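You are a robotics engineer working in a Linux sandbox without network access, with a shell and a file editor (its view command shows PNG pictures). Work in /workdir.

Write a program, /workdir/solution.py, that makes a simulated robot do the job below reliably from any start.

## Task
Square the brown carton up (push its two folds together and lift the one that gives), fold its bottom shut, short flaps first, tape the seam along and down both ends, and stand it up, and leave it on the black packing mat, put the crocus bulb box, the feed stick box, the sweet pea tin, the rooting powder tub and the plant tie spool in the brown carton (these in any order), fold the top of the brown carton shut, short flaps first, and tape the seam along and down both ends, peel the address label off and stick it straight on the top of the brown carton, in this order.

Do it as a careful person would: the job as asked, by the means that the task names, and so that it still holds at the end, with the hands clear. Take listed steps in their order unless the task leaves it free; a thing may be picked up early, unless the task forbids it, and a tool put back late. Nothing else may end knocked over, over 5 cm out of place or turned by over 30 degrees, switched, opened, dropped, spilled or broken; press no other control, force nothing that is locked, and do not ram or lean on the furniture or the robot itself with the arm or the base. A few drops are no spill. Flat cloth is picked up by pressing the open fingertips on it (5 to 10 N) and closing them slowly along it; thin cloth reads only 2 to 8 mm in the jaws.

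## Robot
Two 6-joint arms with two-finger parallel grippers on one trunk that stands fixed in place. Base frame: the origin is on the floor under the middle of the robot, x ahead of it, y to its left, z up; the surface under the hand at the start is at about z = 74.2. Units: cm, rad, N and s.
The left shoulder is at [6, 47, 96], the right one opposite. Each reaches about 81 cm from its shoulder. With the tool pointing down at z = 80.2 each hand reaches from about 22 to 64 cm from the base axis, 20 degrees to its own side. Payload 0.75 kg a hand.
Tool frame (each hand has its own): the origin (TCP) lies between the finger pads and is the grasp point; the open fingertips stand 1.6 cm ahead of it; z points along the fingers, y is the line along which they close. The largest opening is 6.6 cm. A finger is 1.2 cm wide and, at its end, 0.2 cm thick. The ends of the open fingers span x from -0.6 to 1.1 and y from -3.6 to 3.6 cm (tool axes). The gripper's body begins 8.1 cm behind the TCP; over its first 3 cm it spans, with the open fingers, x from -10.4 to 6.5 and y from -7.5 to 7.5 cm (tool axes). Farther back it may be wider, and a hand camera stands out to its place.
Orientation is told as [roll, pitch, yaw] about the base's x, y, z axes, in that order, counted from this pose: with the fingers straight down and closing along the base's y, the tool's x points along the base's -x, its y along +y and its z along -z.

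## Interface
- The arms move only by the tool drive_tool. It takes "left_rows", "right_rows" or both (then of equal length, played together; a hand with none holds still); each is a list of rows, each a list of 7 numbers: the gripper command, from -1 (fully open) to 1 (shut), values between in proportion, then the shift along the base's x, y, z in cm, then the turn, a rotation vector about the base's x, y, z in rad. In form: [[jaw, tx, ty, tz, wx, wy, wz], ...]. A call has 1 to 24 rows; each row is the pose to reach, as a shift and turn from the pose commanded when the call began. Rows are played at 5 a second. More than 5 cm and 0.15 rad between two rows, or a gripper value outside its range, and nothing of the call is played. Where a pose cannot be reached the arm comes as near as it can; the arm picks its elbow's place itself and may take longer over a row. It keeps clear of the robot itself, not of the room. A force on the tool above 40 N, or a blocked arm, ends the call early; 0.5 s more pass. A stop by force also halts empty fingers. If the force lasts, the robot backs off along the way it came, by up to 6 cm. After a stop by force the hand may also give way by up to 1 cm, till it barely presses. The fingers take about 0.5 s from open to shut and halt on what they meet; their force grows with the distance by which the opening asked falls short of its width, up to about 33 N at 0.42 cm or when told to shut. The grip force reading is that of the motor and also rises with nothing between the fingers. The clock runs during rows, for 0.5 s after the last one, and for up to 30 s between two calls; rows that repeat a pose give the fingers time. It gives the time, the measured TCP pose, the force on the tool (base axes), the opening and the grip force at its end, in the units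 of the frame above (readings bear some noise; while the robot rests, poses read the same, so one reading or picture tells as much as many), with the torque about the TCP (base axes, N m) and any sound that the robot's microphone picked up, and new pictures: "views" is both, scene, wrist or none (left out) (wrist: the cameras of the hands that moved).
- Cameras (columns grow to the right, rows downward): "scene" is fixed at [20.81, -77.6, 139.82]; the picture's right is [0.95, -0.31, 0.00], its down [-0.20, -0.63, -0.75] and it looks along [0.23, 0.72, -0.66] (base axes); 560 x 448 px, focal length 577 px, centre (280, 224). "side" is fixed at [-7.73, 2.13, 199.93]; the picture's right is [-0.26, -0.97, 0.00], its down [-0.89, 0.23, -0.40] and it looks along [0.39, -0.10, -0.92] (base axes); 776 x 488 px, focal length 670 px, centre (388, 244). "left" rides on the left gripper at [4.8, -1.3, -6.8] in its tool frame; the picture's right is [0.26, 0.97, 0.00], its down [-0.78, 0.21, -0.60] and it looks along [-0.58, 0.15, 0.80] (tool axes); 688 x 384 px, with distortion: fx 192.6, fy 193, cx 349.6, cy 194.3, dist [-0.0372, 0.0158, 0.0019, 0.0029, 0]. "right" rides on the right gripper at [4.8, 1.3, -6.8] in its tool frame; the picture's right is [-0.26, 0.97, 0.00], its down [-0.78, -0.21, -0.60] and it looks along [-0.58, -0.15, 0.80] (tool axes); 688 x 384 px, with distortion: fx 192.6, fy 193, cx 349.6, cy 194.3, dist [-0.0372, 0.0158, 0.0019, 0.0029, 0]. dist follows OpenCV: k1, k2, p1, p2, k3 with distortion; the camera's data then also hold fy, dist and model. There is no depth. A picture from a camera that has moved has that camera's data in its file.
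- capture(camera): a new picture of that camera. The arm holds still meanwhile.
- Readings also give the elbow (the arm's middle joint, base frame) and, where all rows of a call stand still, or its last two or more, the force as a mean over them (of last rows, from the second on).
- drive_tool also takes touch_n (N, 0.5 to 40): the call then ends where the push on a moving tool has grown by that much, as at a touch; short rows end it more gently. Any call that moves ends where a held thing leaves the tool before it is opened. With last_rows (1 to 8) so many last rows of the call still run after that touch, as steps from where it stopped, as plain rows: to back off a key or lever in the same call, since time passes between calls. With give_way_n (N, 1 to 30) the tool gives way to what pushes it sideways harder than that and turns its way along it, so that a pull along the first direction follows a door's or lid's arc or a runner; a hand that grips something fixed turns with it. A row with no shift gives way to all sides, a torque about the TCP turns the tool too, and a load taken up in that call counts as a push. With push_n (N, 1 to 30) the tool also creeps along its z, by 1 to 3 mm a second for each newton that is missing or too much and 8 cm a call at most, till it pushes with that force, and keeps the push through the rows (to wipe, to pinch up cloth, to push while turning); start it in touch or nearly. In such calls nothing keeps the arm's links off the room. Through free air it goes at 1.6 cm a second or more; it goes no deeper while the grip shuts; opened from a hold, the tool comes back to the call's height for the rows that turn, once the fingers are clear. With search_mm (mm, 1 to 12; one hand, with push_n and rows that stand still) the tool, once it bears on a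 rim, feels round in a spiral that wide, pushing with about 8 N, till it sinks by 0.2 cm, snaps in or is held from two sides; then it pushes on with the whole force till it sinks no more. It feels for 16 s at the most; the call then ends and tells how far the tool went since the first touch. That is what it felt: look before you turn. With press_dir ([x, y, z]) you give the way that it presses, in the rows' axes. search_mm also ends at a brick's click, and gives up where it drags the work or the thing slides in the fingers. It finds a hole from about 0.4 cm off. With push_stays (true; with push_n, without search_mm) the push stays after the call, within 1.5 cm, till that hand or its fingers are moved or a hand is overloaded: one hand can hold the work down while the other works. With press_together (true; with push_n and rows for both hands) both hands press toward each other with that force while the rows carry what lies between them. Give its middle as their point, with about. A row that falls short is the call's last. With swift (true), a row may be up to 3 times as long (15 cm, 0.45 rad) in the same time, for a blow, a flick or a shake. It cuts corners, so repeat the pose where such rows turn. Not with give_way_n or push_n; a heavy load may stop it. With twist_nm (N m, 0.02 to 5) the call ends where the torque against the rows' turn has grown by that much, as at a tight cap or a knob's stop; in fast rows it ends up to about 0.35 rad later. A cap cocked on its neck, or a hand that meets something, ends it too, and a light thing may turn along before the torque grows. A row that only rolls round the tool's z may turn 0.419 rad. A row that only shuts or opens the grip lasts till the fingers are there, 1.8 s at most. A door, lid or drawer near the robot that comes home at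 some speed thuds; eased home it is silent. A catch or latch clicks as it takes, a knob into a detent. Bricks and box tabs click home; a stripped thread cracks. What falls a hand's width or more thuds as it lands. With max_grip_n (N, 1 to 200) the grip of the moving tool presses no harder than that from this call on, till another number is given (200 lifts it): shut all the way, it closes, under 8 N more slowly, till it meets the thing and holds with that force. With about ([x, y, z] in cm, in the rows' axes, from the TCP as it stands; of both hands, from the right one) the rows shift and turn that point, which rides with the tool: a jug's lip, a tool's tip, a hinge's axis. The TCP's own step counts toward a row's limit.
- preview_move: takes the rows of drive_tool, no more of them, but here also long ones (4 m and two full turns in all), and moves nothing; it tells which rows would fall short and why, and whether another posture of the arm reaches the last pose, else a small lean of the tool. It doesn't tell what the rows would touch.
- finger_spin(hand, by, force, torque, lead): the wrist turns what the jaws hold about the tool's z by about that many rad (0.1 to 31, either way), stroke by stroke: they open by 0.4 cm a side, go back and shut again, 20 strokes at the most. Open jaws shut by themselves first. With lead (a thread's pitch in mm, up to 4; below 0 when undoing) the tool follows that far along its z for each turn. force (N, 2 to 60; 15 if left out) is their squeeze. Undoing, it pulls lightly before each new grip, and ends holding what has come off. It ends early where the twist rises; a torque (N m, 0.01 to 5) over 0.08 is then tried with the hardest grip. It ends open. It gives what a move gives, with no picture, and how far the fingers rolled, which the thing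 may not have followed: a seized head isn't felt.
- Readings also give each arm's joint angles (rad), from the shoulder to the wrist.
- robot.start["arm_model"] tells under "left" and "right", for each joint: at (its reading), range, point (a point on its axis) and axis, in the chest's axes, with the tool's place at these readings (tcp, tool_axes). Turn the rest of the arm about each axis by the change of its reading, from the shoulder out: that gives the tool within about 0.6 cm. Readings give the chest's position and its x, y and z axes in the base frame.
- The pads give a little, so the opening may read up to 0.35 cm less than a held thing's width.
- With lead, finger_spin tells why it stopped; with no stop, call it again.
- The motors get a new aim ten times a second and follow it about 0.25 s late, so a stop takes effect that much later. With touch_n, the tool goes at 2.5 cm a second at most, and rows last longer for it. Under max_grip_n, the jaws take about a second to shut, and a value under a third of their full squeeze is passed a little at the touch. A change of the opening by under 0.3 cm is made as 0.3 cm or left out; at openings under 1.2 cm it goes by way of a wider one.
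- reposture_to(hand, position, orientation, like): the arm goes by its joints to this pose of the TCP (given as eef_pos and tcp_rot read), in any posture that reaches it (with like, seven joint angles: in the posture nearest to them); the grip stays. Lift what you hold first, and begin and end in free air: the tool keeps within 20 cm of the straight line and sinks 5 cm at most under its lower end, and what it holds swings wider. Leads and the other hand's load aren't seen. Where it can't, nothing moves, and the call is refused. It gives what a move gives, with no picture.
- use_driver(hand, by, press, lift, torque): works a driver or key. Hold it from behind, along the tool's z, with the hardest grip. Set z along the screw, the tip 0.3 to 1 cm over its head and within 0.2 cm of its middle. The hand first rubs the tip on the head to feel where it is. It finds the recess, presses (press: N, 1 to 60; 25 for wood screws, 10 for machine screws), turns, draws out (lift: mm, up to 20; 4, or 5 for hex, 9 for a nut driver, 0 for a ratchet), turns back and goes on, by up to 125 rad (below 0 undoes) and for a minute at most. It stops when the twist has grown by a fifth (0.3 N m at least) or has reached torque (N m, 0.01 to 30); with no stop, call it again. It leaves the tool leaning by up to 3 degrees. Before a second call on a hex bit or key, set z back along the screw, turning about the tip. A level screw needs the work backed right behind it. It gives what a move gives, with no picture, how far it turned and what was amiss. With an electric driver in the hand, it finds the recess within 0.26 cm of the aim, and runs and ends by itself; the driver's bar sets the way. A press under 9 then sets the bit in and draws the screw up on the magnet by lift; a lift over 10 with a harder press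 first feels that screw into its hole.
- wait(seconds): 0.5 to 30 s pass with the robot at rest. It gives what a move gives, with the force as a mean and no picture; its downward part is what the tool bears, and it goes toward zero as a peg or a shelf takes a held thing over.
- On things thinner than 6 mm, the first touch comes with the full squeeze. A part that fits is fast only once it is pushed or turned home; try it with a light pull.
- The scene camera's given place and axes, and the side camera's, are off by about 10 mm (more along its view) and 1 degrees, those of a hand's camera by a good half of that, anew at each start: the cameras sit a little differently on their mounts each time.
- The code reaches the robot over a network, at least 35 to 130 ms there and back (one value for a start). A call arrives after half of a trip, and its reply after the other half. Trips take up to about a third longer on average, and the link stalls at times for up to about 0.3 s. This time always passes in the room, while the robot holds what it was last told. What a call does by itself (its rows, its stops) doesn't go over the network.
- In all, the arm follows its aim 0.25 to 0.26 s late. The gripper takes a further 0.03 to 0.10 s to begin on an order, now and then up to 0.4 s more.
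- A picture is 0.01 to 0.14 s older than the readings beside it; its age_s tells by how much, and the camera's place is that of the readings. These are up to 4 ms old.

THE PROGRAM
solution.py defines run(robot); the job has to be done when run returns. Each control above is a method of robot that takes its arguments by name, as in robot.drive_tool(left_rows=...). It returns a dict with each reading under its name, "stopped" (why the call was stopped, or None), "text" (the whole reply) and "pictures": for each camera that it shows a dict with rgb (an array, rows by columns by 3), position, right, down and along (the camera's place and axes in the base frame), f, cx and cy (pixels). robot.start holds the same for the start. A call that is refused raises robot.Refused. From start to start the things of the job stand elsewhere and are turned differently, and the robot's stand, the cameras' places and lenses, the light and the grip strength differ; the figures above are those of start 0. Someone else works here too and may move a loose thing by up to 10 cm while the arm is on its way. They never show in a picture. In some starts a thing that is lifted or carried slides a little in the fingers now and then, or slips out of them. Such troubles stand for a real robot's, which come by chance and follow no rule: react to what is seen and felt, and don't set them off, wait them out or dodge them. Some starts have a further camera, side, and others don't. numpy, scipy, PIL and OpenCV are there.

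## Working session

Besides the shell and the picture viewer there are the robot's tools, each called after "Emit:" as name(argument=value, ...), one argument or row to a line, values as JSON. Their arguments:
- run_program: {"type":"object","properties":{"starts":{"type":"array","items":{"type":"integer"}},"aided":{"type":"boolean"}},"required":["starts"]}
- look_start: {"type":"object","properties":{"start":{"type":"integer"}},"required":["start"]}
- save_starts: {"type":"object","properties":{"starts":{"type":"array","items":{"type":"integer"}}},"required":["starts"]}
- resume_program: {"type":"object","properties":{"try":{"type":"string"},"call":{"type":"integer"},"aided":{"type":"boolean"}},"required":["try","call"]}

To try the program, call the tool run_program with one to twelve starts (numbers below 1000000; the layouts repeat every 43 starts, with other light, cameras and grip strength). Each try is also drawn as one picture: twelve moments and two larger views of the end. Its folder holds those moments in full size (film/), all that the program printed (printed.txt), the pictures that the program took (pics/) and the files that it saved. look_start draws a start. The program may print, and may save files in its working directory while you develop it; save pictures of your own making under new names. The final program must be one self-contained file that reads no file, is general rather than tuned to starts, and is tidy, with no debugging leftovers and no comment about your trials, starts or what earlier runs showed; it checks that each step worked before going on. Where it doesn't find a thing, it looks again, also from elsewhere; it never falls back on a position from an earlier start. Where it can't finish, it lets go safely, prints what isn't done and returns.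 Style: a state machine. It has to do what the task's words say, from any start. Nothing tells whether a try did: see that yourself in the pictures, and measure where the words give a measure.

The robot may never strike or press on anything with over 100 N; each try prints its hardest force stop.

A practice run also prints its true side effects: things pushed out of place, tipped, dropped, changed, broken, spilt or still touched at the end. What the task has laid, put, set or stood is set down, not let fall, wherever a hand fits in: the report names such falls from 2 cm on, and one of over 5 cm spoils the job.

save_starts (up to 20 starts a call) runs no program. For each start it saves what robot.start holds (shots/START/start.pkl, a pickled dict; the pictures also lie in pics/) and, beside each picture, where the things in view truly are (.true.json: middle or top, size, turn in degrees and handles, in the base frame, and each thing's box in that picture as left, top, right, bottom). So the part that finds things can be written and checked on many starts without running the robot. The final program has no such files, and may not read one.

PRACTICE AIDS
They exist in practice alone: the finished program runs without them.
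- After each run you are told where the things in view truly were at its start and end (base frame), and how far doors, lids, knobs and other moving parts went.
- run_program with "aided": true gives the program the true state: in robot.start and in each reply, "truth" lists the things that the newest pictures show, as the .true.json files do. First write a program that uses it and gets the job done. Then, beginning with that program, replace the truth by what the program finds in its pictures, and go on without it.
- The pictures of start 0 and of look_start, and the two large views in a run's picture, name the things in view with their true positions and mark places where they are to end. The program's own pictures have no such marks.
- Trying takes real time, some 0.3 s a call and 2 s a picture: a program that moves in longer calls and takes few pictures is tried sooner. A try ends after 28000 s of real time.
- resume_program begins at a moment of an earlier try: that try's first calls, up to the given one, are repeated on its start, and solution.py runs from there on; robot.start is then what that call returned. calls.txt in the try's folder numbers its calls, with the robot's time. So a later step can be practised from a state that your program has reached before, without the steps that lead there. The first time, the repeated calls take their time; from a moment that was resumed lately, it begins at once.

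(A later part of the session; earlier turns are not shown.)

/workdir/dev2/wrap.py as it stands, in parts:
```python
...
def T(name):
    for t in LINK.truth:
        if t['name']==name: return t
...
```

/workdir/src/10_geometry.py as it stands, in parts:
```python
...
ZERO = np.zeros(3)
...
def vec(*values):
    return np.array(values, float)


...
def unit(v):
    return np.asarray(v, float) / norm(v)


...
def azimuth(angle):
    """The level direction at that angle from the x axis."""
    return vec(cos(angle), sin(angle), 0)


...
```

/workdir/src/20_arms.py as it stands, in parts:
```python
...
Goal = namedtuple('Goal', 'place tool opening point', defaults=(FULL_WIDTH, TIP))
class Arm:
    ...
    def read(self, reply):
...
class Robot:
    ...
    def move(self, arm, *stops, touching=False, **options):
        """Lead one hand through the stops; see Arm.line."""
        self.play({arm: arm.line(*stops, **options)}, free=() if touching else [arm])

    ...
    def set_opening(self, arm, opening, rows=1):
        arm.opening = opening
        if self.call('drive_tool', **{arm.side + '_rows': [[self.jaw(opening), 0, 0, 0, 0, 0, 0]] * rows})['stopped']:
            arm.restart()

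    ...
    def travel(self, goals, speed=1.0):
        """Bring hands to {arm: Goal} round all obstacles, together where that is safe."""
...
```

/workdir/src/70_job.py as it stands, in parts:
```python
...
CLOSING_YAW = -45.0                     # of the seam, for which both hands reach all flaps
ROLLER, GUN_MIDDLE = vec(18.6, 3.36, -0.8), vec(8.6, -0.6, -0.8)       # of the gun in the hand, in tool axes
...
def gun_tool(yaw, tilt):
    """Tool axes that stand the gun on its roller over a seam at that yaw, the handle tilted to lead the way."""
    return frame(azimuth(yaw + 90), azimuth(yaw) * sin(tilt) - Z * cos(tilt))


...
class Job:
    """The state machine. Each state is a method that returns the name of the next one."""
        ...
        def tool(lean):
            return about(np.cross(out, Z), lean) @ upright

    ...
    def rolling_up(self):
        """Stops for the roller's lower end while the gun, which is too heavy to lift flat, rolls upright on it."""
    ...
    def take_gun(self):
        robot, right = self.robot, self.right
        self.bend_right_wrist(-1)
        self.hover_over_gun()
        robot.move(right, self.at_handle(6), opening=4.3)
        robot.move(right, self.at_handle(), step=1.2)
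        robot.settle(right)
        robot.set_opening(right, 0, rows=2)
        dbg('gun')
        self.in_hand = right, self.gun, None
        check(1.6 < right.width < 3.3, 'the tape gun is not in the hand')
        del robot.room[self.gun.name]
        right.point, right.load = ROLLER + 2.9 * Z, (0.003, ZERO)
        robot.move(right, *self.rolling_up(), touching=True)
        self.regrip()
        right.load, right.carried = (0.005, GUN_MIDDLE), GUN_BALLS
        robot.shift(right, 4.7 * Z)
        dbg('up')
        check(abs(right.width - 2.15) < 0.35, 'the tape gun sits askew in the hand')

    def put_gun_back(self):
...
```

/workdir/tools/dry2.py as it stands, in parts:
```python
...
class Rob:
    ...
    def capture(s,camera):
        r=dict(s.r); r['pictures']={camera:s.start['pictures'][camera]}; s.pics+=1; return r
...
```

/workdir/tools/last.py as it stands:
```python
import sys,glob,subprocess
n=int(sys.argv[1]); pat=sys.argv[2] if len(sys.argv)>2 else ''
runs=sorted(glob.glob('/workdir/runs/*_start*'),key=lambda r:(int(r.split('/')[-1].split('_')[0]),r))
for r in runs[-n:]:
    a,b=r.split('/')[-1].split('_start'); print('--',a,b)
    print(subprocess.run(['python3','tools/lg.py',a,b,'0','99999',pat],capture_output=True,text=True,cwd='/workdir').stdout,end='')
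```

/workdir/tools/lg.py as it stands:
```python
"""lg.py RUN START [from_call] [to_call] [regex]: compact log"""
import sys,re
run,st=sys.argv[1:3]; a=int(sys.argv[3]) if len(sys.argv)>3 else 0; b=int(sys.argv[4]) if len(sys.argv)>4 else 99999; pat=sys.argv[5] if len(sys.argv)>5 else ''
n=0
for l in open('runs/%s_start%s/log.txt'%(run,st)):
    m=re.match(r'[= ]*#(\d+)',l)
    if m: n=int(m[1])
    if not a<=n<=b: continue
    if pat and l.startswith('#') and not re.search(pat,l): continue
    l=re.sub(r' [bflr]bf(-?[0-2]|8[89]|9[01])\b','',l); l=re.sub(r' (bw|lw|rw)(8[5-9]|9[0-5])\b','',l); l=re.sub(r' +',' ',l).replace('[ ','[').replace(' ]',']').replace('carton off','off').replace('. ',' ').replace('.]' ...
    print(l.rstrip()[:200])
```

Emit:
resume_program(
  try="172_start57",
  call=161,
  aided=true,
)

```text
start 57: the program ran to its end; ended at 583 s after 228 calls; force stops 0; side effects: none; picture: runs/184_start57/film.png
truly, at the start (base frame, cm): brown carton middle [43.5, -9.5, 74.4], turned -90.0 degrees; black packing mat top [43.5, -17.0, 74.2], turned 90.0 degrees; crocus bulb box middle [32.5, 18.8, 76.0], turned -115.0 degrees; brown carton inside top [39.0, -9.5, 82.0], turned -90.0 degrees; feed stick box middle [45.0, 12.5, 75.2], turned -87.0 degrees; sweet pea tin middle [53.0, 8.1, 75.2], turned -117.0 degrees; rooting powder tub middle [64.0, -10.7, 76.0], turned -69.0 degrees; plant tie spool middle [61.9, 14.8, 76.0], turned -19.0 degrees; address label middle [66.5, -27.0, 81.5], turned -90.0 degrees; brown carton left bottom flap middle [35.0, -6.0, 75.0], turned to 0.0 degrees (shut 90.0, open 0.0); brown carton left wall middle [43.5, -6.0, 75.0], turned to 2.0 degrees (shut 90.0, open 0.0); brown carton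 front bottom flap middle [34.6, -9.5, 74.4], turned to 0.0 degrees (shut 90.0, open 0.0); brown carton back bottom flap middle [34.6, -24.5, 75.3], turned to 0.0 degrees (shut 90.0, open 0.0); brown carton back wall middle [43.5, -24.5, 75.3], turned to 178.0 degrees (shut 90.0, open 0.0); brown carton right bottom flap middle [35.0, -28.0, 74.6], turned to -0.0 degrees (shut 90.0, open 0.0); brown carton left top flap middle [52.0, -6.0, 75.0], turned to 0.0 degrees (shut 90.0, open 0.0)
truly, at the end (base frame, cm): brown carton middle [44.8, -5.4, 86.8], turned 138.0 degrees; crocus bulb box middle [33.7, 29.2, 76.0], turned -32.0 degrees; brown carton inside top [39.6, -11.2, 91.3], turned 138.0 degrees; feed stick box middle [45.0, 12.5, 75.2], turned -87.0 degrees; sweet pea tin middle [53.0, 8.1, 75.2], turned -117.0 degrees; rooting powder tub middle [55.1, 19.7, 76.0], turned -6.0 degrees; plant tie spool middle [61.9, 14.8, 76.0], turned -19.0 degrees; address label middle [66.5, -27.0, 81.5], turned -90.0 degrees; brown carton left wall middle [47.7, -18.5, 86.8], turned to 87.7 degrees (shut 90.0, open 0.0); brown carton left bottom flap middle [45.0, -15.8, 91.4], turned to 91.5 degrees (shut 90.0, open 0.0); brown carton right wall middle [31.1, -3.5, 86.8], turned to 87.7 degrees (shut 90.0, open 0.0); brown carton left top flap middle [47.7, -18.5, 78.4], turned to 0.0 degrees (shut 90.0, open 0.0); brown carton right bottom flap middle [33.8, -6.1, 91.3], turned to 93.7 degrees (shut 90.0, open 0.0); label feeder middle [69.1, -27.0, 77.7], turned -90.0 degrees; brown carton back bottom flap middle [36.6, -13.6, 91.9], turned to 90.1 degrees (shut 90.0, open 0.0); brown carton front bottom flap middle [42.2, -8.3, 91.9], turned to 90.4 degrees (shut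 90.0, open 0.0)
truly, parts that move: brown carton left bottom flap turns from 90 (shut) to 0 (open) degrees: 0 at the start, 0 to 91.7 on the way, 91.5 at the end; brown carton left wall turns from 90 (shut) to 0 (open) degrees: 2 at the start, 2 to 87.7 on the way, 87.7 at the end; brown carton front bottom flap turns from 90 (shut) to 0 (open) degrees: 0 at the start, 0 to 90.4 on the way, 90.4 at the end; brown carton back bottom flap turns from 90 (shut) to 0 (open) degrees: 0 at the start, -1.4 to 90.5 on the way, 90.1 at the end; brown carton back wall turns from 90 (shut) to 0 (open) degrees: 178 at the start, 92.3 to 178 on the way, 92.3 at the end; brown carton right bottom flap turns from 90 (shut) to 0 (open) degrees: -0 at the start, -0 to 94.2 on the way, 93.7 at the end; brown carton left top flap turns from 90 (shut) to 0 (open) degrees: 0 at the start, 0 to 0 on the way, 0 at the end; brown carton right wall turns from 90 (shut) to 0 (open) degrees: 87.4 at the start, 87.4 to 87.7 on the way, 87.7 at the end
14:28:38 seal: the tape does not stick to the far wall
 end #389 t583 real 228
```

Emit:
resume_program(
  try="172_start64",
  call=585,
  aided=true,
)

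```text
start 64: the program ran to its end; ended at 1142 s after 117 calls; force stops 0; side effects: none; picture: runs/185_start64/film.png
truly, at the start (base frame, cm): brown carton middle [38.5, 0.5, 74.4], turned -90.0 degrees; black packing mat top [38.5, -7.0, 74.2], turned 90.0 degrees; crocus bulb box middle [33.4, 27.2, 76.0], turned -89.0 degrees; brown carton inside top [34.0, 0.5, 82.0], turned -90.0 degrees; feed stick box middle [42.5, 24.8, 75.2], turned -70.0 degrees; sweet pea tin middle [54.4, 19.2, 75.1], turned -37.0 degrees; rooting powder tub middle [56.6, 27.4, 76.0], turned -85.0 degrees; plant tie spool middle [56.5, 3.4, 76.0], turned 29.0 degrees; address label middle [61.5, -17.0, 81.5], turned -90.0 degrees; brown carton back bottom flap middle [29.6, -14.5, 75.3], turned to 0.0 degrees (shut 90.0, open 0.0); brown carton back wall middle [38.5, -14.5, 75.3], turned to 178.0 degrees (shut 90.0, open 0.0); brown carton left wall middle [38.5, 4.0, 75.0], turned to 2.0 degrees (shut 90.0, open 0.0); brown carton left bottom flap middle [30.0, 4.0, 75.0], turned to 0.0 degrees (shut 90.0, open 0.0); brown carton left top flap middle [47.0, 4.0, 75.0], turned to 0.0 degrees (shut 90.0, open 0.0); brown carton front bottom flap middle [29.6, 0.5, 74.4], turned to 0.0 degrees (shut 90.0, open 0.0); brown carton back top flap middle [47.4, -14.5, 75.3], turned to 0.0 degrees (shut 90.0, open 0.0)
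truly, at the end (base frame, cm): brown carton middle [31.9, -16.2, 79.4], turned 133.0 degrees; address label middle [61.5, -17.0, 81.5], turned -90.0 degrees; brown carton left wall middle [44.9, -19.0, 79.4], turned to 87.4 degrees (shut 90.0, open 0.0); brown carton left top flap middle [42.2, -16.3, 83.8], turned to 95.0 degrees (shut 90.0, open 0.0); red tape gun middle [43.0, -35.8, 76.9], turned 7.0 degrees; brown carton right wall middle [29.7, -2.6, 79.4], turned to 87.4 degrees (shut 90.0, open 0.0); label feeder middle [64.1, -17.0, 77.7], turned -90.0 degrees; brown carton right top flap middle [32.4, -5.3, 84.0], turned to 92.0 degrees (shut 90.0, open 0.0); brown carton front top flap middle [34.7, -13.6, 84.5], turned to 90.3 degrees (shut 90.0, open 0.0); brown carton back top flap middle [39.9, -7.9, 84.5], turned to 90.4 degrees (shut 90.0, open 0.0); brown carton back wall middle [42.7, -5.3, 79.4], turned to 92.6 degrees (shut 90.0, open 0.0); leaflet middle [72.9, 12.0, 87.3], turned -90.0 degrees
truly, parts that move: brown carton back bottom flap turns from 90 (shut) to 0 (open) degrees: 0 at the start, 0 to 90 on the way, 90 at the end; brown carton back wall turns from 90 (shut) to 0 (open) degrees: 178 at the start, 92.6 to 178 on the way, 92.6 at the end; brown carton left wall turns from 90 (shut) to 0 (open) degrees: 2 at the start, 2 to 87.4 on the way, 87.4 at the end; brown carton left bottom flap turns from 90 (shut) to 0 (open) degrees: 0 at the start, 0 to 89.8 on the way, 89.7 at the end; brown carton left top flap turns from 90 (shut) to 0 (open) degrees: 0 at the start, 0 to 95.1 on the way, 95 at the end; brown carton front bottom flap turns from 90 (shut) to 0 (open) degrees: 0 at the start, 0 to 90.1 on the way, 90 at the end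; brown carton back top flap turns from 90 (shut) to 0 (open) degrees: 0 at the start, -38.1 to 90.4 on the way, 90.4 at the end; brown carton front top flap turns from 90 (shut) to 0 (open) degrees: -37.4 at the start, -37.4 to 90.5 on the way, 90.3 at the end
14:32:50 end #702 t1142 real 159
```

Emit:
resume_program(
  try="172_start61",
  call=518,
  aided=true,
)

```text
start 61: the program ran to its end; ended at 1352 s after 252 calls; force stops 0; side effects: none; picture: runs/186_start61/film.png
truly, at the start (base frame, cm): brown carton middle [37.6, -15.1, 74.4], turned -87.0 degrees; black packing mat top [43.5, -17.0, 74.2], turned 90.0 degrees; crocus bulb box middle [37.7, 21.1, 76.0], turned -90.0 degrees; brown carton inside top [33.1, -15.3, 82.0], turned -87.0 degrees; feed stick box middle [53.8, 15.9, 75.2], turned -87.0 degrees; sweet pea tin middle [33.1, 8.0, 75.2], turned 76.0 degrees; rooting powder tub middle [62.7, 11.5, 76.0], turned -163.0 degrees; plant tie spool middle [60.3, -6.4, 76.1], turned 158.0 degrees; address label middle [69.7, -31.1, 81.5], turned -91.0 degrees; brown carton back wall middle [38.4, -30.1, 75.3], turned to 178.0 degrees (shut 90.0, open 0.0); brown carton back bottom flap middle [29.5, -30.5, 75.3], turned to 0.0 degrees (shut 90.0, open 0.0); brown carton front bottom flap middle [28.7, -15.6, 74.4], turned to 0.0 degrees (shut 90.0, open 0.0); brown carton left wall middle [37.4, -11.6, 75.0], turned to 2.0 degrees (shut 90.0, open 0.0); brown carton left bottom flap middle [28.9, -12.1, 75.0], turned to 0.0 degrees (shut 90.0, open 0.0); brown carton back top flap middle [47.3, -29.6, 75.3], turned to 0.0 degrees (shut 90.0, open 0.0); brown carton front top flap middle [46.4, -14.6, 74.4],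 turned to 0.0 degrees (shut 90.0, open 0.0)
truly, at the end (base frame, cm): brown carton middle [34.8, -15.5, 79.4], turned 130.0 degrees; address label middle [69.7, -31.1, 81.5], turned -91.0 degrees; brown carton right wall middle [33.2, -1.7, 79.4], turned to 87.4 degrees (shut 90.0, open 0.0); brown carton left wall middle [47.7, -18.8, 79.4], turned to 87.4 degrees (shut 90.0, open 0.0); brown carton right top flap middle [35.8, -4.6, 83.9], turned to 92.6 degrees (shut 90.0, open 0.0); brown carton left top flap middle [45.1, -16.0, 83.8], turned to 94.6 degrees (shut 90.0, open 0.0); brown carton back top flap middle [43.2, -7.5, 84.5], turned to 90.4 degrees (shut 90.0, open 0.0); label feeder middle [72.3, -31.2, 77.7], turned -91.0 degrees; brown carton front top flap middle [37.7, -13.0, 84.5], turned to 90.3 degrees (shut 90.0, open 0.0); red tape gun middle [44.9, -50.6, 76.9], turned 4.0 degrees; brown carton back wall middle [46.1, -5.0, 79.4], turned to 92.6 degrees (shut 90.0, open 0.0); leaflet middle [77.9, 2.0, 87.3], turned -90.0 degrees; hanging planter middle [62.0, 31.0, 121.1], turned 90.0 degrees
truly, parts that move: brown carton back wall turns from 90 (shut) to 0 (open) degrees: 178 at the start, 92.5 to 178 on the way, 92.6 at the end; brown carton back bottom flap turns from 90 (shut) to 0 (open) degrees: 0 at the start, 0 to 90 on the way, 90 at the end; brown carton front bottom flap turns from 90 (shut) to 0 (open) degrees: 0 at the start, 0 to 90.1 on the way, 90 at the end; brown carton left wall turns from 90 (shut) to 0 (open) degrees: 2 at the start, 2 to 87.5 on the way, 87.4 at the end; brown carton left bottom flap turns from 90 (shut) to 0 (open) degrees: 0 at the start, 0 to 89.8 on the way, 89.7 at the end; brown carton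 back top flap turns from 90 (shut) to 0 (open) degrees: 0 at the start, -37.2 to 90.4 on the way, 90.4 at the end; brown carton front top flap turns from 90 (shut) to 0 (open) degrees: 0 at the start, -36.6 to 90.4 on the way, 90.3 at the end; brown carton right top flap turns from 90 (shut) to 0 (open) degrees: 92.9 at the start, 92.6 to 92.9 on the way, 92.6 at the end
14:36:13 seal: the tape gun sits askew in the hand
 seal: the tape gun sits askew in the hand
 seal: the tape gun sits askew in the hand
 end #770 t1352 real 358
```

```bash
cd /workdir; python3 tools/last.py 3 'rel|inhand|lags|tilt|gun| up ' | cut -c1-150
```

```text
-- 184 57
== #161 t264 r0 seal
 #164 MOVED brown carton by [-0.7 -0.6 0 0 0] in seal>fold_long_flaps
#178 see tape gun [62 -50.7 4.3] q1.7 moved 0.0 None
#183 gun l[0 0.2 0.5] F[1 1 20] w6.6 r[0 -0.1 0.1] F[2 -1 4] w2.2 _[44.7 -5.8 86.8] y138 t90 rbf93
#189 up l[-0.1 0.1 0.5] F[-1 1 20] w6.6 r[-0.2 0.3 -0.7] F[2 0 -10] w2.2 _[44.7 -5.8 86.8] y138 t90 rbf93
#189 inhand h[-4.8 0.3 0.1] c[4.5 -1.5 -0.5] lean -5.0 w2.17 roll 10.5
#190 tilt -50 67 l[-0.1 0.1 0.5] F[-1 1 20] w6.6 r[-0.2 0.3 -0.7] F[2 0 -10] w2.2 _[44.7 -5.8 86.8] y138 t90 rbf93 rtf0
#192 inhand h[-4.3 0.4 0] c[5 -1.4 -0.6] lean -5.5 w2.17
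#lags 12.099999999999996 [-2 -2 -1 -2 -1 2 4]
#204 [12.3 0.9 -3.4] rel [12.3 -0.4 -3.8 -49.7 4] F [6 4 -6] w2.17 off [-0.6 0 1.9]
#207 [12.2 0.9 -3.4] rel [12.2 -0.6 -3.7 -50.1 4.4] F [7 6 -7] w2.17 off [-0.6 0 1.9]
#210 [12.2 0.9 -3.4] rel [12.2 -0.4 -3.8 -49.7 4] F [7 3 -5] w2.17 off [-0.6 0 1.9]
 #211 heard rip
#213 [12 0.9 -3.2] rel [12.2 -0.4 -4 -49.3 4] F [5 3 -6] w2.20 off [-0.6 0 1.9]
#216 [11.7 0.8 -0] rel [12.3 -1 -1.4 -47.3 6.2] F [3 1 -10] w2.23 off [-0.6 0 1.9]
#219 [11.8 0.9 0.1] rel [12.3 -1.1 -1.2 -47.7 6.6] F [0 1 -9] w2.23 off [-0.6 0 1.9]
#223 [9.2 0.9 2.3] rel [9.6 1.5 1.7 -8.9 -2.1] F [1 2 -1] w2.17 off [-0.6 0 1.9]
 #224 heard snap, rip
#226 [9.5 0.8 1.7] rel [9.5 1 1.4 -9.3 -0.8] F [0 1 6] w2.17 off [-0.6 0 1.9]
 #227 heard rrip
#229 [3.4 0.8 1.7] rel [2.8 0.8 1.4 -6.4 -0.4] F [4 6 5] w2.20 off [-0.6 0 1.9]
 #232 heard rrrip
#234 [-9.1 0.8 1.7] rel [-8.5 0.6 1.5 25.7 1.1] F [4 -5 4] w2.17 off [-0.6 0 1.9]
 #237 heard rip
#239 [-14.8 0.8 -0.7] rel [-14.3 0.5 -0.8 67.1 1.1] F [7 -6 -3] w2.17 off [-0.6 0 1.9]
#lags 12.699999999999998 [-2 -2 0 3 5]
#248 [-12 0.7 -3.4] rel [-13 0.2 -4.4 65.9 1.5] F [-5 1 1] w2.23 off [0.3 0.1 1.9]
#251 [-11.7 0.8 -3.2] rel [-12.9 -0.1 -4.6 64.6 2.8] F [-5 1 0] w2.26 off [0.2 0.1 1.9]
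#254 [-11.3 0.7 -3.2] rel [-13 0 -5.4 62 2.8] F [-4 1 -1] w2.33 off [0.2 0.1 1.9]
seal: the tape does not stick to the far wall
 #259 heard snap
#293 see tape gun [62.3 -50.6 4.1] q1.7 moved 0.3 None
#298 gun l[0 0.1 0.5] F[1 0 19] w6.6 r[-0.1 0 -0.1] F[1 0 2] w2.1 _[44.9 -5.5 86.8] y138 t90 rbf93
#304 up l[0 0.1 0.5] F[0 0 19] w6.6 r[-0.2 0.2 -0.7] F[2 -2 -9] w2.1 _[44.9 -5.5 86.8] y138 t90 rbf93
#304 inhand h[-4.7 0.3 -0.2] c[4.6 -1.7 -0.3] lean -1.9 w2.11 roll 10.5
#305 tilt -50 67 l[0 0.1 0.5] F[0 0 19] w6.6 r[-0.2 0.2 -0.7] F[2 -2 -9] w2.1 _[44.9 -5.5 86.8] y138 t90 rbf93 rtf0
#307 inhand h[-4.2 0.3 -0.3] c[5.1 -1.5 -0.5] lean -2.7 w2.11
#lags 12.099999999999996 [-1 -1 -1 -2 -2 1 4]
#319 [12.3 0.9 -3.5] rel [12.3 0.7 -4.1 -49.3 0.9] F [6 5 -7] w2.11 off [-0.5 0 1.1]
#322 [12.3 0.9 -3.4] rel [12.4 0.5 -4.2 -49 1.4] F [8 5 -7] w2.11 off [-0.5 0 1.1]
#325 [12.3 0.9 -3.4] rel [12.4 0.5 -4.2 -49 1.4] F [8 5 -8] w2.11 off [-0.5 0 1.1]
 #326 heard rip
#328 [12.2 0.9 -3.3] rel [12.4 0.5 -4.2 -49 1.4] F [6 3 -7] w2.11 off [-0.5 0 1.1]
 #329 heard rip
#331 [11.9 0.9 0.1] rel [12.4 0.4 -1.3 -48 2.2] F [4 0 -11] w2.14 off [-0.7 0 1.1]
#334 [12 0.8 0.1] rel [12.5 0.4 -1.2 -48 2.2] F [-1 -1 -9] w2.14 off [-0.7 0 1.1]
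#338 [9.2 0.9 2.4] rel [9.7 0.9 1.8 -9.3 0] F [1 1 0] w2.08 off [-0.7 0 1.1]
 #339 heard rip
#341 [9.6 1 1.8] rel [9.8 0.8 1.4 -9.3 0] F [0 1 8] w2.11 off [-0.7 0 1.1]
 #342 heard rrip
#344 [3.6 0.8 1.8] rel [3.7 0.5 1.4 -4.6 0.6] F [3 4 5] w2.11 off [-0.7 0 1.1]
 #347 heard rrrip
#349 [-8.9 0.9 1.7] rel [-8 0.7 1.5 26.1 0.3] F [4 -4 3] w2.11 off [-0.7 0 1.1]
 #352 heard rip
#354 [-14.9 0.8 -0.7] rel [-14.2 0.4 -0.7 67 0.6] F [7 -5 -3] w2.08 off [-0.7 0 1.1]
#lags 12.699999999999998 [-1 -1 2 4 7]
#363 [-12.1 0.6 -3.4] rel [-12.8 0 -4.2 65.9 1.4] F [-4 1 0] w2.14 off [0.2 0 1.1]
 #364 heard rip
#366 [-11.7 0.8 -3.2] rel [-12.8 -0.2 -4.6 64.5 2.3] F [-5 1 0] w2.20 off [0.2 0 1.1]
#369 [-12.2 0.7 -3.7] rel [-13.3 -0.2 -5.1 63.2 1.8] F [1 0 -1] w2.20 off [0.2 0 1.1]
 #370 heard snap
#373 [-21.8 0.8 4] rel [-23.5 1.7 3.2 19.2 -1.6] F [-1 0 -9] w2.20 off [0.2 0 1.1]
== #373 t542 r208 put_gun_away
end #389 t583 real 228
-- 185 64
== #585 t973 r0 seal
 #588 MOVED brown carton by [-0.7 -0.8 0 1 0] in seal>fold_long_flaps
#602 see tape gun [57.2 -40 5.9] q1.7 moved 0.2 None
#607 gun l[0.4 0.1 0.2] F[-1 3 15] w6.6 r[0.2 -0.1 0] F[3 2 4] w2.7 _[31.9 -16.2 79.4] y133 t90 btf89 ftf90 ltf95 rtf92
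#613 up l[0.4 0 0.2] F[0 1 15] w6.6 r[-0.1 0.1 -0.6] F[2 0 -9] w2.2 _[31.9 -16.2 79.4] y133 t90 btf89 ftf90 ltf95 rtf92
#613 inhand h[-4.7 0 -0.6] c[4.6 -1.7 -1.1] lean -4.5 w2.19 roll 10.5
#614 tilt -50 64 l[0.4 0 0.2] F[0 1 15] w6.6 r[-0.1 0.1 -0.6] F[2 0 -9] w2.2 _[31.9 -16.2 79.4] y133 t90 btf89 ftf90 ltf95 rtf92
#615 inhand h[-4.9 0 -0.7] c[4.4 -1.9 -1] lean -3.6 w2.17
#lags 11.499999999999995 [-1 -2 -1 -1 0 0 0 3 6]
#629 [12.4 0.7 -3.4] rel [12.2 -0.2 -3.7 -50 2.2] F [3 4 -7] w2.17 off [0.3 0.2 0.1]
#632 [12.3 0.7 -3.4] rel [12.4 -0.3 -4.1 -48.9 2.2] F [5 2 -8] w2.17 off [0.3 0.2 0.1]
#635 [12.2 0.7 -3.3] rel [12.3 -0.1 -4 -49.3 1.8] F [6 2 -7] w2.17 off [0.3 0.2 0.1]
#638 [12.2 0.8 -3.3] rel [12.3 -0.2 -4 -48.9 2.2] F [6 3 -8] w2.17 off [0.3 0.2 0.1]
 #639 heard rip
#641 [12.1 0.9 -3.2] rel [12.4 -0.3 -4.1 -48.6 2.6] F [7 4 -6] w2.19 off [0.3 0.2 0.1]
 #642 heard rip
#644 [11.9 0.7 0.2] rel [12.3 -0.6 -1.1 -48.2 3.4] F [9 5 -11] w2.21 off [0.3 0.2 0.1]
#647 [11.9 0.6 0] rel [12.4 -0.5 -1.3 -47.1 3.4] F [3 5 -8] w2.21 off [0.3 0.2 0.1]
#651 [9.3 0.8 2.2] rel [9.9 -0.1 1.7 -8 2.1] F [1 1 -1] w2.17 off [0.3 0.2 0.1]
 #652 heard rip
#654 [9.7 1 1.5] rel [9.8 -0.1 1.2 -8.4 2.5] F [1 1 7] w2.17 off [0.3 0.2 0.1]
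 #655 heard rrip
#657 [3.5 0.7 1.5] rel [3.5 -0.4 1.3 -4.1 3.2] F [2 5 2] w2.17 off [0.3 0.2 0.1]
 #660 heard rrrip
#662 [-8.9 0.7 1.3] rel [-8.6 -0.2 1.2 24.8 3.5] F [4 -6 3] w2.17 off [0.3 0.2 0.1]
 #665 heard rip
#667 [-14.7 0.8 -0.8] rel [-14.5 -0.2 -0.6 64.5 3.5] F [8 -6 -2] w2.17 off [0.3 0.2 0.1]
#lags 12.699999999999998 [-3 -3 -2 1 4]
#676 [-11.9 0.7 -3.4] rel [-12.8 -0.4 -3.5 65.2 3.9] F [2 -6 0] w2.19 off [1.2 0.2 0.1]
 #677 heard rip
#679 [-11.7 0.7 -3.2] rel [-12.9 -1.1 -3.4 65.1 6.1] F [2 -5 -1] w2.21 off [1.2 0.2 0.1]
#682 [-12.1 0.9 -3.6] rel [-13.4 -1.1 -4 62.6 6.1] F [6 -6 -1] w2.21 off [1.2 0.2 0.1]
 #683 heard snap
#686 [-21.8 0.6 3.8] rel [-23.1 -1.2 3.7 22.5 6.5] F [-6 5 -7] w2.21 off [1.2 0.2 0.1]
== #686 t1099 r132 put_gun_away
end #702 t1142 real 159
-- 186 61
== #518 t920 r0 seal
#535 see tape gun [60 -52.2 9] q1.7 moved 0.6 None
#540 gun l[-0.1 0.3 0.2] F[-1 2 17] w6.6 r[-0.3 0.3 -0.2] F[4 -2 2] w2.1 _[34.8 -15.5 79.4] y131 t90 btf90 ftf90 ltf94 rtf92
#546 up l[-0.2 0.2 0.2] F[-1 1 16] w6.6 r[-0.3 0.4 -0.6] F[0 -1 -10] w1.7 _[34.8 -15.5 79.4] y131 t90 btf90 ftf90 ltf94 rtf92
seal: the tape gun sits askew in the hand
#585 see tape gun [60.1 -53.3 7.1] q1.7 moved 1.1 None
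#590 gun l[-0.2 0 0.1] F[-1 2 17] w6.6 r[-0.3 0 -0.2] F[5 -1 0] w2.1 _[34.8 -15.5 79.4] y131 t90 btf90 ftf90 ltf94 rtf92
#596 up l[-0.2 -0.1 0.2] F[-1 1 17] w6.6 r[-0.2 0.3 -0.7] F[0 0 -9] w1.7 _[34.8 -15.5 79.4] y131 t90 btf90 ftf90 ltf94 rtf92
seal: the tape gun sits askew in the hand
#635 see tape gun [59.7 -53.8 5.6] q1.7 moved 0.6 None
#640 gun l[0 0.2 0.1] F[-2 3 16] w6.6 r[-0.3 0.2 -0.2] F[2 -2 0] w2.1 _[34.8 -15.5 79.4] y130 t90 btf90 ftf90 ltf94 rtf92
#646 up l[-0.1 0.1 0.1] F[-2 2 16] w6.6 r[-0.2 0.3 -0.6] F[0 -1 -9] w1.8 _[34.8 -15.5 79.4] y130 t90 btf90 ftf90 ltf94 rtf92
seal: the tape gun sits askew in the hand
#685 see tape gun [59.4 -54.4 4.5] q1.7 moved 0.7 None
#690 gun l[-0.1 0.1 0.1] F[-1 2 16] w6.6 r[-0.2 0.1 -0.1] F[2 0 2] w2.2 _[34.8 -15.5 79.4] y130 t90 btf90 ftf90 ltf94 rtf92
#696 up l[-0.2 0.1 0.1] F[0 1 16] w6.6 r[-0.1 0.3 -0.7] F[-1 -1 -9] w1.8 _[34.8 -15.5 79.4] y130 t90 btf90 ftf90 ltf94 rtf92
#696 inhand h[-4.5 -0.1 -2.1] c[4.9 -1.8 -2] lean -1.0 w1.83 roll 10.5
#697 tilt -40 64 l[-0.2 0.1 0.1] F[0 1 16] w6.6 r[-0.1 0.3 -0.7] F[-1 -1 -9] w1.8 _[34.8 -15.5 79.4] y130 t90 btf90 ftf90 ltf94 rtf92
#700 inhand h[-4.5 -0.1 -2.1] c[4.8 -1.9 -2] lean -0.7 w1.83
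#lags 12.399999999999997 [-4 -4 -4 -4 -1 2]
#711 [12 0.7 -3.5] rel [12.2 -0.3 -4 -40 0.3] F [4 5 -8] w1.83 off [-0.4 -0.1 -0.1]
 #712 heard rip
#714 [11.9 0.7 -3.5] rel [12.3 -0.2 -4.1 -39.6 -0.2] F [6 4 -7] w1.83 off [-0.4 -0.1 -0.1]
 #715 heard rip
#717 [11.9 0.5 -0.2] rel [12.2 -0.7 -0.9 -39.9 1.1] F [4 1 -10] w1.83 off [-0.4 -0.1 -0.1]
#720 [11.9 0.6 -0.1] rel [12.2 -0.6 -0.6 -40.3 0.8] F [2 4 -10] w1.83 off [-0.4 -0.1 -0.1]
#723 [9.2 0.8 2.4] rel [10 -0.2 1.9 -9.4 -0.1] F [1 0 -1] w1.83 off [-0.4 -0.1 -0.1]
 #724 heard rip
#726 [9.5 0.8 1.6] rel [10 -0.4 1.1 -8.9 0.3] F [1 0 8] w1.83 off [-0.4 -0.1 -0.1]
 #727 heard rrip
#729 [3.5 0.8 1.6] rel [3.9 -0.6 1.2 -4.6 0.8] F [2 5 3] w1.83 off [-0.4 -0.1 -0.1]
 #732 heard rrrrip
#734 [-9.2 0.8 1.6] rel [-8.3 -0.3 1.2 24.2 0.6] F [4 -5 4] w1.83 off [-0.4 -0.1 -0.1]
 #737 heard rip
#739 [-15 0.8 -0.6] rel [-13.8 -0.4 -0.5 64 0.9] F [7 -5 -1] w1.83 off [-0.4 -0.1 -0.1]
 #744 heard rip
#lags 12.699999999999998 [1 4 6 9 12]
 #746 heard rip
#748 [-12.8 0.7 -3.2] rel [-13 -1.3 -3.6 63.9 2.2] F [0 -5 0] w1.86 off [0.5 -0.1 -0.1]
#751 [-12.9 0.8 -3.6] rel [-13 -1.2 -3.8 63.3 2.2] F [4 -5 0] w1.86 off [0.5 -0.1 -0.1]
 #752 heard snap
#755 [-21.7 0.7 3.9] rel [-22.1 -1.3 3.5 23 3.7] F [-8 7 -7] w1.83 off [0.5 -0.1 -0.1]
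== #755 t1314 r337 put_gun_away
end #770 t1352 real 358
```

```bash
cd /workdir; python3 -c "
import cv2,numpy as np,glob
ims=[cv2.imread(glob.glob('runs/%d_*/ends*.png'%r)[0]) for r in (183,184,185,186)]
cv2.imwrite('tmp/a.png',np.vstack([np.hstack([cv2.copyMakeBorder(i,0,0,0,600-i.shape[1],0) for i in ims[k:k+2]]) for k in (0,2)]))"; cat runs/184_start57/calls.txt | sed -n 218,228p | cut -c1-250
```

```text
218 337.3 s capture
219 337.4 s capture
220 342.8 s drive_tool
221 343.7 s drive_tool
222 343.8 s capture
223 343.9 s capture
224 345.1 s drive_tool
225 345.1 s capture
226 345.2 s capture
227 347.7 s drive_tool
228 347.7 s capture
```

View /workdir/tmp/a.png

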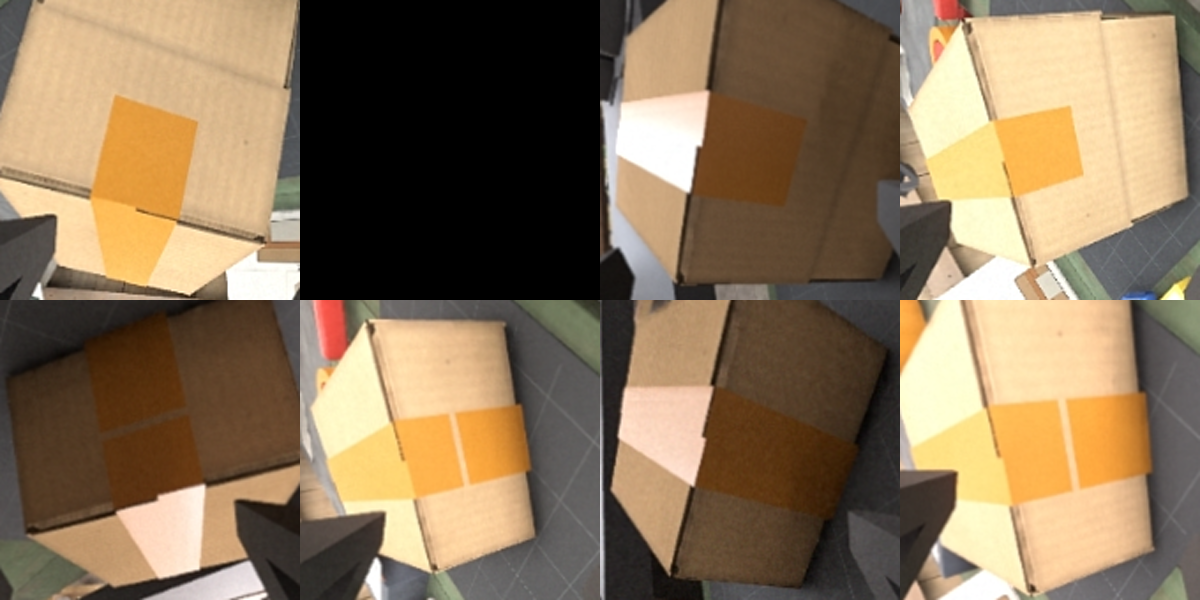

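```bash
cd /workdir; cat tools/pic.py | head -30; ls runs/184_start57/pics | awk -F_ '$1>=212 && $1<=275' | tr '\n' ' '
```

```text
"""pic.py RUN START cam x y z halfsize_cm px cols call...: crops round a point of pictures taken at calls -> tmp/a.png"""
import sys,glob,cv2,numpy as np,json,re
run,st,cam=sys.argv[1:4]; P=np.array(list(map(float,sys.argv[4:7]))); H=float(sys.argv[7]); px=int(sys.argv[8]); cols=int(sys.argv[9]); calls=list(map(int,sys.argv[10:]))
d='runs/%s_start%s/'%(run,st)
C=[l.split() for l in open(d+'calls.txt') if re.match(r'\d',l)]
caps=[int(c[0]) for c in C if c[3]=='capture']
fs=sorted((int(f.split('/')[-1].split('_')[0]),f) for f in glob.glob(d+'pics/*.png')); fs=[f for k,f in fs if k>0]
m=dict(zip(caps[::-1],fs[::-1])); ims=[]; ks=[]
for c in calls:
    k=min((k for k in m if cam=='any' or cam in m[k].split('/')[-1]),key=lambda k:abs(k-c)); ks.append(k)
    j=json.load(open(m[k][:-3]+'json')); im=cv2.imread(m[k])
    v=P-j['position']; z=v@j['along']; u=int(j['cx']+j['f']*(v@j['right'])/z); w=int(j['cy']+j['f']*(v@j['down'])/z); h=int(j['f']*H/z)
    im=cv2.copyMakeBorder(im,400,400,400,400,0)
    ims.append(cv2.resize(im[w+400-h:w+400+h,u+400-h:u+400+h],(px,px),interpolation=cv2.INTER_CUBIC))
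while len(ims)%cols: ims.append(0*ims[0])
print(ks); cv2.imwrite('tmp/a.png',np.vstack([np.hstack(ims[i:i+cols]) for i in range(0,len(ims),cols)]))
221_right.json 221_right.png 225_right.json 225_right.png 235_scene.json 235_scene.png 236_right.json 236_right.png 238_scene.json 238_scene.png 239_right.json 239_right.png 241_scene.json 241_scene.png 242_right.json 242_right.png 244_scene.json 244_scene.png 245_right.json 245_right.png 247_scene.json 247_scene.png 248_right.json 248_right.png 250_scene.json 250_scene.png 251_right.json 251_right.png 254_scene.json 254_scene.png 255_right.json 255_right.png 257_scene.json 257_scene.png 258_right.json 258_right.png 260_scene.json 260_scene.png 261_right.json 261_right.png 265_scene.json 265_scene.png 266_right.json 266_right.png 270_scene.json 270_scene.png 271_right.json 271_right.png 
```

```bash
cd /workdir; python3 tools/pic.py 184 57 scene 39 -11 92 22 400 3 212 218 222 225 238 253; cp tmp/a.png tmp/b.png; python3 tools/pic.py 184 57 right 44 -15 92 14 400 3 213 216 219 223 226 229; python3 -c "
import cv2,numpy as np
cv2.imwrite('/workdir/tmp/a.png',np.vstack([cv2.imread('/workdir/tmp/b.png')]))"
```

```text
[212, 218, 222, 225, 238, 253]Traceback (most recent call last):
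  File "/workdir/tools/pic.py", line 14, in <module>
    ims.append(cv2.resize(im[w+400-h:w+400+h,u+400-h:u+400+h],(px,px),interpolation=cv2.INTER_CUBIC))
               ~~~~~~~~~~^^^^^^^^^^^^^^^^^^^^^^^^^^^^^^^^^^^^^^^^^^^^^^^^^^^^^^^^^^^^^^^^^^^^^^^^^^^
cv2.error: OpenCV(4.12.0) /io/opencv/modules/imgproc/src/resize.cpp:4208: error: (-215:Assertion failed) !ssize.empty() in function 'resize'
```

View /workdir/tmp/a.png

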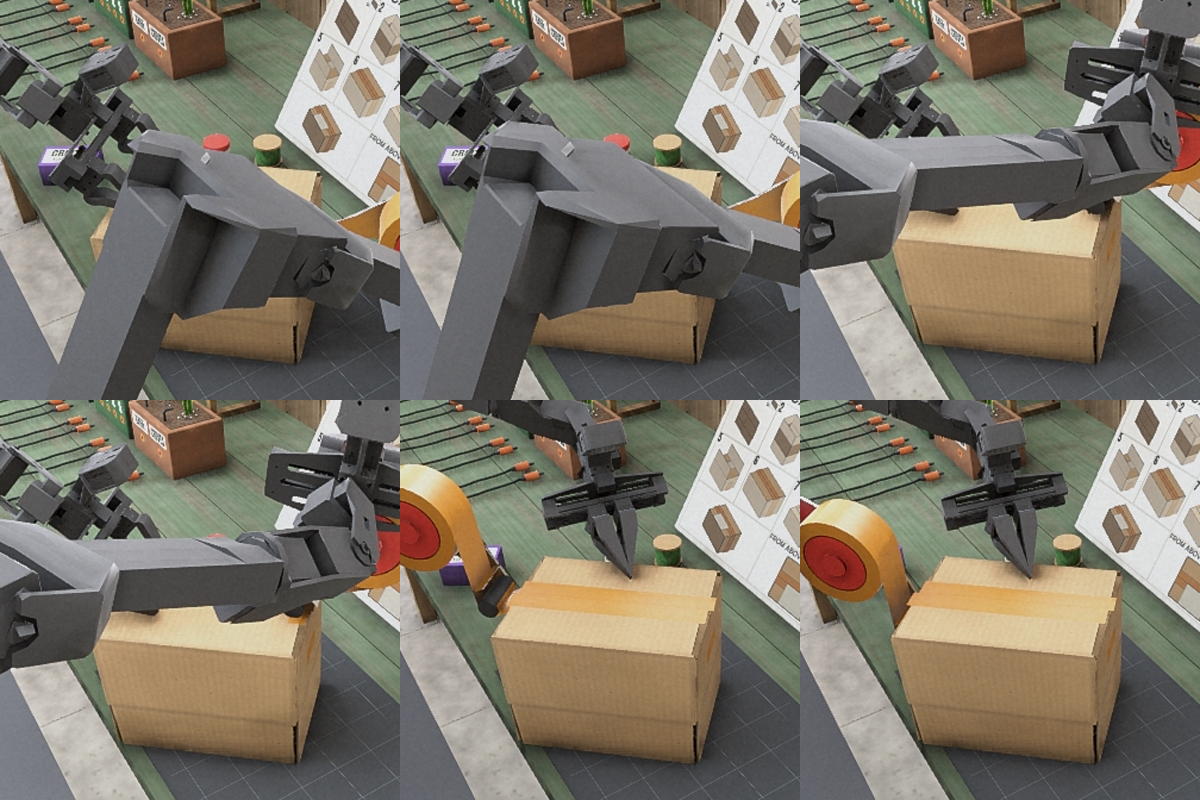

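```bash
cd /workdir; python3 - <<'EOF'
import glob,re
tot=0
for f in sorted(glob.glob('runs/*/log.txt'),key=lambda r:int(r.split('/')[1].split('_')[0])):
    r=int(f.split('/')[1].split('_')[0])
    if r<150: continue
    L=open(f).read().split('\n')
    for i,l in enumerate(L):
        if 'snap' in l:
            tot+=1
            nxt=[x for x in L[i+1:i+3]]
            if 'rip' in l or any('heard' in x and 'rip' in x for x in nxt): print(f,l,'|',L[i-1][:90])
print(tot)
EOF
grep -c . runs/172_start*/log.txt | head -3; for s in 45 49 51 55 57 59 60 61 62 63 64 65; do echo -n "$s: "; grep heard runs/172_start$s/log.txt | sed 's/ *#[0-9]* heard //' | tr '\n' '|' | cut -c1-200; echo; done
```

```text
runs/172_start65/log.txt   #572 heard rsnap, rip |   #571 heard rip
runs/179_start57/log.txt   #223 heard snap, rip | #222 [ 9.6 -0.9  1.7] rel [  9.    0.9   1.3 -11.8  -6.9] F [3 5 5] w2.23 carton off [-0.6
runs/184_start57/log.txt   #224 heard snap, rip | #223 [9.2 0.9 2.3] rel [ 9.6  1.5  1.7 -8.9 -2.1] F [ 1  2 -1] w2.17 carton off [-0.6  0. 
57
runs/172_start45/log.txt:162
runs/172_start49/log.txt:152
runs/172_start51/log.txt:151
45: rip|rip|rrip|rip|rrrip|rip|rip|rip|snap|

49: rip|rip|rrip|rip|rrrip|rip|rip|rip|snap|rip|rip|rrip|rrrip|rip|rip|rip|snap|

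51: rip|rip|rip|rip|rrrip|rip|rip|rip|snap|rip|rip|rip|rip|rrrip|rip|rip|rip|snap|

55: rip|rip|rrip|rip|rrrip|rip|rip|rip|snap|rip|rip|rrrip|rrrip|rip|rip|rip|snap|

57: rip|snap|rip|rip|rip|rip|rrrip|rip|rip|snap|rip|snap|rip|snap|

59: rip|rrip|rrip|rip|rrrip|rip|rip|snap|rip|rip|rrip|rip|rrrip|rip|rip|rip|snap|rip|rip|rip|rip|rrrip|rip|rip|rip|snap|

60: rip|rip|rrip|rip|rrrip|rip|rip|rrip|snap|

61: rip|rip|rip|rip|rrrip|rip|rip|rrip|snap|rip|snap|rip|rip|snap|rip|snap|rip|rip|rip|rip|rrrip|rip|rip|rip|snap|

62: rip|rip|rip|rip|rrrip|rip|rip|rip|snap|

63: rip|rip|rip|rip|rrrip|rip|rip|rip|snap|rip|rip|snap|rip|rip|rip|rip|rrrip|rip|snap|rip|rip|rrip|rip|rrrip|rip|rip|rip|snap|

64: rip|rip|rrip|rip|rrrip|rip|rip|rrip|snap|

65: rip|rip|rrip|rip|rrrip|rip|rip|rip|snap|rip|rip|rip|rip|rrrip|rip|rip|rsnap, rip|snap|
```

```bash
cd /workdir; cat > tmp/x10.py <<'EOF'
def st(tag):
    LINK.capture(camera='right'); g=T('red tape gun'); R=JOB.right
    if not g: LINK.capture(camera='scene'); g=T('red tape gun')
    if not g: return print(' ',tag,'-',end='')
    H,C=vec(*g['handles'][0]),vec(*g['centre']); h=(H-R.p)@R.tool; w=unit(H-C); e,n=azimuth(CLOSING_YAW),azimuth(CLOSING_YAW+90)
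    print('|',tag,'x%.1f z%.1f lean%.0f tilt%.0f w%.2f'%(h[0],h[2],np.degrees(np.arcsin(w@n)),np.degrees(np.arctan2(-w@e,w[2]))-10.2,R.width),end='')
VAR=None
def regrip(self):
    robot,right=self.robot,self.right; opening,deep,zig=VAR; n=azimuth(CLOSING_YAW+90); tool=gun_tool(CLOSING_YAW,24)
    st('held'); robot.set_opening(right,opening); st('loose')
    right.point, right.load = ROLLER * [1, 0, 1], (0.001, ZERO); w=right.wanted
    if zig: robot.move(right,*[(w+deep*s*n+zig*k*tool[:,0],tool) for s,k in ((0.3,-1),(0.7,1),(1,-1),(1,0))],step=0.7,touching=True)
    else: robot.move(right,(w+deep*n,tool),step=0.5,touching=True)
    st('moved'); robot.set_opening(right,0,rows=2); right.point=ROLLER+2.9*Z
Job.regrip=regrip
def x_grips(self):
    global VAR
    for VAR in ((2.9,1.3,0),(3.5,1.8,0),(3.2,1.8,0.7),(3.5,1.8,0),(3.2,1.8,0.7)):
        print('#',VAR,end='')
        try: self.take_gun()
        except Failed as e: print(e,end='')
        st('up'); print()
        self.robot.travel({self.right: Goal(self.rolling_up()[-1][0] + 6.7 * Z, self.right.goal[1], 0, ROLLER + 2.9 * Z)})
        b=self.bend_right_wrist; self.bend_right_wrist=lambda bend: None
        self.put_gun_back(); del self.bend_right_wrist
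    return 'done'
EOF
sed -i 's/check(abs(right.width - 2.15) < 0.35/check(1.5 < right.width < 2.5/' src/70_job.py
./mk -r 172 'seal:*' FIRST=x_grips SIDE=1 QUIET=1 tmp/x10.py >/dev/null
```

```text
(no output)
```

Emit:
resume_program(
  try="172_start57",
  call=161,
  aided=true,
)

```text
start 57: the program ran to its end; ended at 448 s after 121 calls; force stops 0; side effects: none; picture: runs/187_start57/film.png
truly, at the start (base frame, cm): brown carton middle [43.5, -9.5, 74.4], turned -90.0 degrees; black packing mat top [43.5, -17.0, 74.2], turned 90.0 degrees; crocus bulb box middle [32.5, 18.8, 76.0], turned -115.0 degrees; brown carton inside top [39.0, -9.5, 82.0], turned -90.0 degrees; feed stick box middle [45.0, 12.5, 75.2], turned -87.0 degrees; sweet pea tin middle [53.0, 8.1, 75.2], turned -117.0 degrees; rooting powder tub middle [64.0, -10.7, 76.0], turned -69.0 degrees; plant tie spool middle [61.9, 14.8, 76.0], turned -19.0 degrees; address label middle [66.5, -27.0, 81.5], turned -90.0 degrees; brown carton left bottom flap middle [35.0, -6.0, 75.0], turned to 0.0 degrees (shut 90.0, open 0.0); brown carton left wall middle [43.5, -6.0, 75.0], turned to 2.0 degrees (shut 90.0, open 0.0); brown carton front bottom flap middle [34.6, -9.5, 74.4], turned to 0.0 degrees (shut 90.0, open 0.0); brown carton back bottom flap middle [34.6, -24.5, 75.3], turned to 0.0 degrees (shut 90.0, open 0.0); brown carton back wall middle [43.5, -24.5, 75.3], turned to 178.0 degrees (shut 90.0, open 0.0); brown carton right bottom flap middle [35.0, -28.0, 74.6], turned to -0.0 degrees (shut 90.0, open 0.0); brown carton left top flap middle [52.0, -6.0, 75.0], turned to 0.0 degrees (shut 90.0, open 0.0)
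truly, at the end (base frame, cm): brown carton middle [45.3, -5.3, 86.8], turned 137.0 degrees; black packing mat top [43.5, -17.0, 74.2], turned 90.0 degrees; crocus bulb box middle [33.7, 29.2, 76.0], turned -32.0 degrees; brown carton inside top [40.1, -10.9, 91.3], turned 137.0 degrees; feed stick box middle [45.0, 12.5, 75.2], turned -87.0 degrees; sweet pea tin middle [53.0, 8.1, 75.2], turned -117.0 degrees; rooting powder tub middle [55.1, 19.7, 76.0], turned -6.0 degrees; plant tie spool middle [61.9, 14.8, 76.0], turned -19.0 degrees; address label middle [66.5, -27.0, 81.5], turned -90.0 degrees; red tape gun middle [48.1, -46.3, 76.9], turned 4.0 degrees; brown carton front bottom flap middle [45.3, -5.3, 95.7], turned to 0.3 degrees (shut 90.0, open 0.0); brown carton right bottom flap middle [34.3, -5.8, 91.2], turned to 94.2 degrees (shut 90.0, open 0.0); brown carton right wall middle [31.6, -3.1, 86.8], turned to 87.4 degrees (shut 90.0, open 0.0); brown carton back bottom flap middle [34.4, -16.2, 95.7], turned to -1.4 degrees (shut 90.0, open 0.0); brown carton left bottom flap middle [45.4, -15.6, 91.4], turned to 91.7 degrees (shut 90.0, open 0.0); brown carton left wall middle [48.1, -18.3, 86.8], turned to 87.4 degrees (shut 90.0, open 0.0)
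truly, parts that move: brown carton left bottom flap turns from 90 (shut) to 0 (open) degrees: 0 at the start, 0 to 91.7 on the way, 91.7 at the end; brown carton left wall turns from 90 (shut) to 0 (open) degrees: 2 at the start, 2 to 87.4 on the way, 87.4 at the end; brown carton front bottom flap turns from 90 (shut) to 0 (open) degrees: 0 at the start, 0 to 0.3 on the way, 0.3 at the end; brown carton back bottom flap turns from 90 (shut) to 0 (open) degrees: 0 at the start, -1.4 to 0 on the way, -1.4 at the end; brown carton back wall turns from 90 (shut) to 0 (open) degrees: 178 at the start, 92.6 to 178 on the way, 92.6 at the end; brown carton right bottom flap turns from 90 (shut) to 0 (open) degrees: -0 at the start, -0 to 94.2 on the way, 94.2 at the end; brown carton left top flap turns from 90 (shut) to 0 (open) degrees: 0 at the start, 0 to 0 on the way, 0 at the end; brown carton right wall turns from 90 (shut) to 0 (open) degrees: 87.4 at the start, 87.4 to 87.4 on the way, 87.4 at the end
14:45:00 | held x-4.6 z-0.5 lean-2 tilt25 w2.11| loose x-4.6 z-0.1 lean-1 tilt24 w2.91| moved x-4.6 z-1.3 lean-1 tilt24 w2.91| up x-4.5 z-1.3 lean-0 tilt24 w1. | held x-4.6 z-0.5 lean-2 tilt25 w2.08| loose x-4.6 z-0.4 lean-2 tilt27 w3.50| moved x-4.9 z-0.2 lean2 tilt28 w3.50| up x-4.8 z-0.1 lean2 tilt25 w2.11 | held x-4.6 z-0.6 lean-3 tilt26 w2.11| loose x-4.6 z-0.6 lean-3 tilt28 w3.22| moved x-4.5 z-1.1 lean0 tilt28 w3.22| up x-4.4 z-1.2 lean0 tilt24 w1.83 | held x-4.6 z-0.4 lean-2 tilt26 w2.11| loose x-4.7 z-0.3 lean-2 tilt26 w3.50| moved x-4.8 z0.1 lean3 tilt28 w3.50| up x-4.7 z-0.0 lean3 tilt24 w2.17
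 | held x-4.6 z-0.5 lean-2 tilt25 w2.08| loose x-4.7 z-0.2 lean-1 tilt27 w3.19| moved x-4.7 z-1.1 lean1 tilt27 w3.19| up x-4.6 z-1.1 lean2 tilt23 w1.86 end #282 t448 real 102
```

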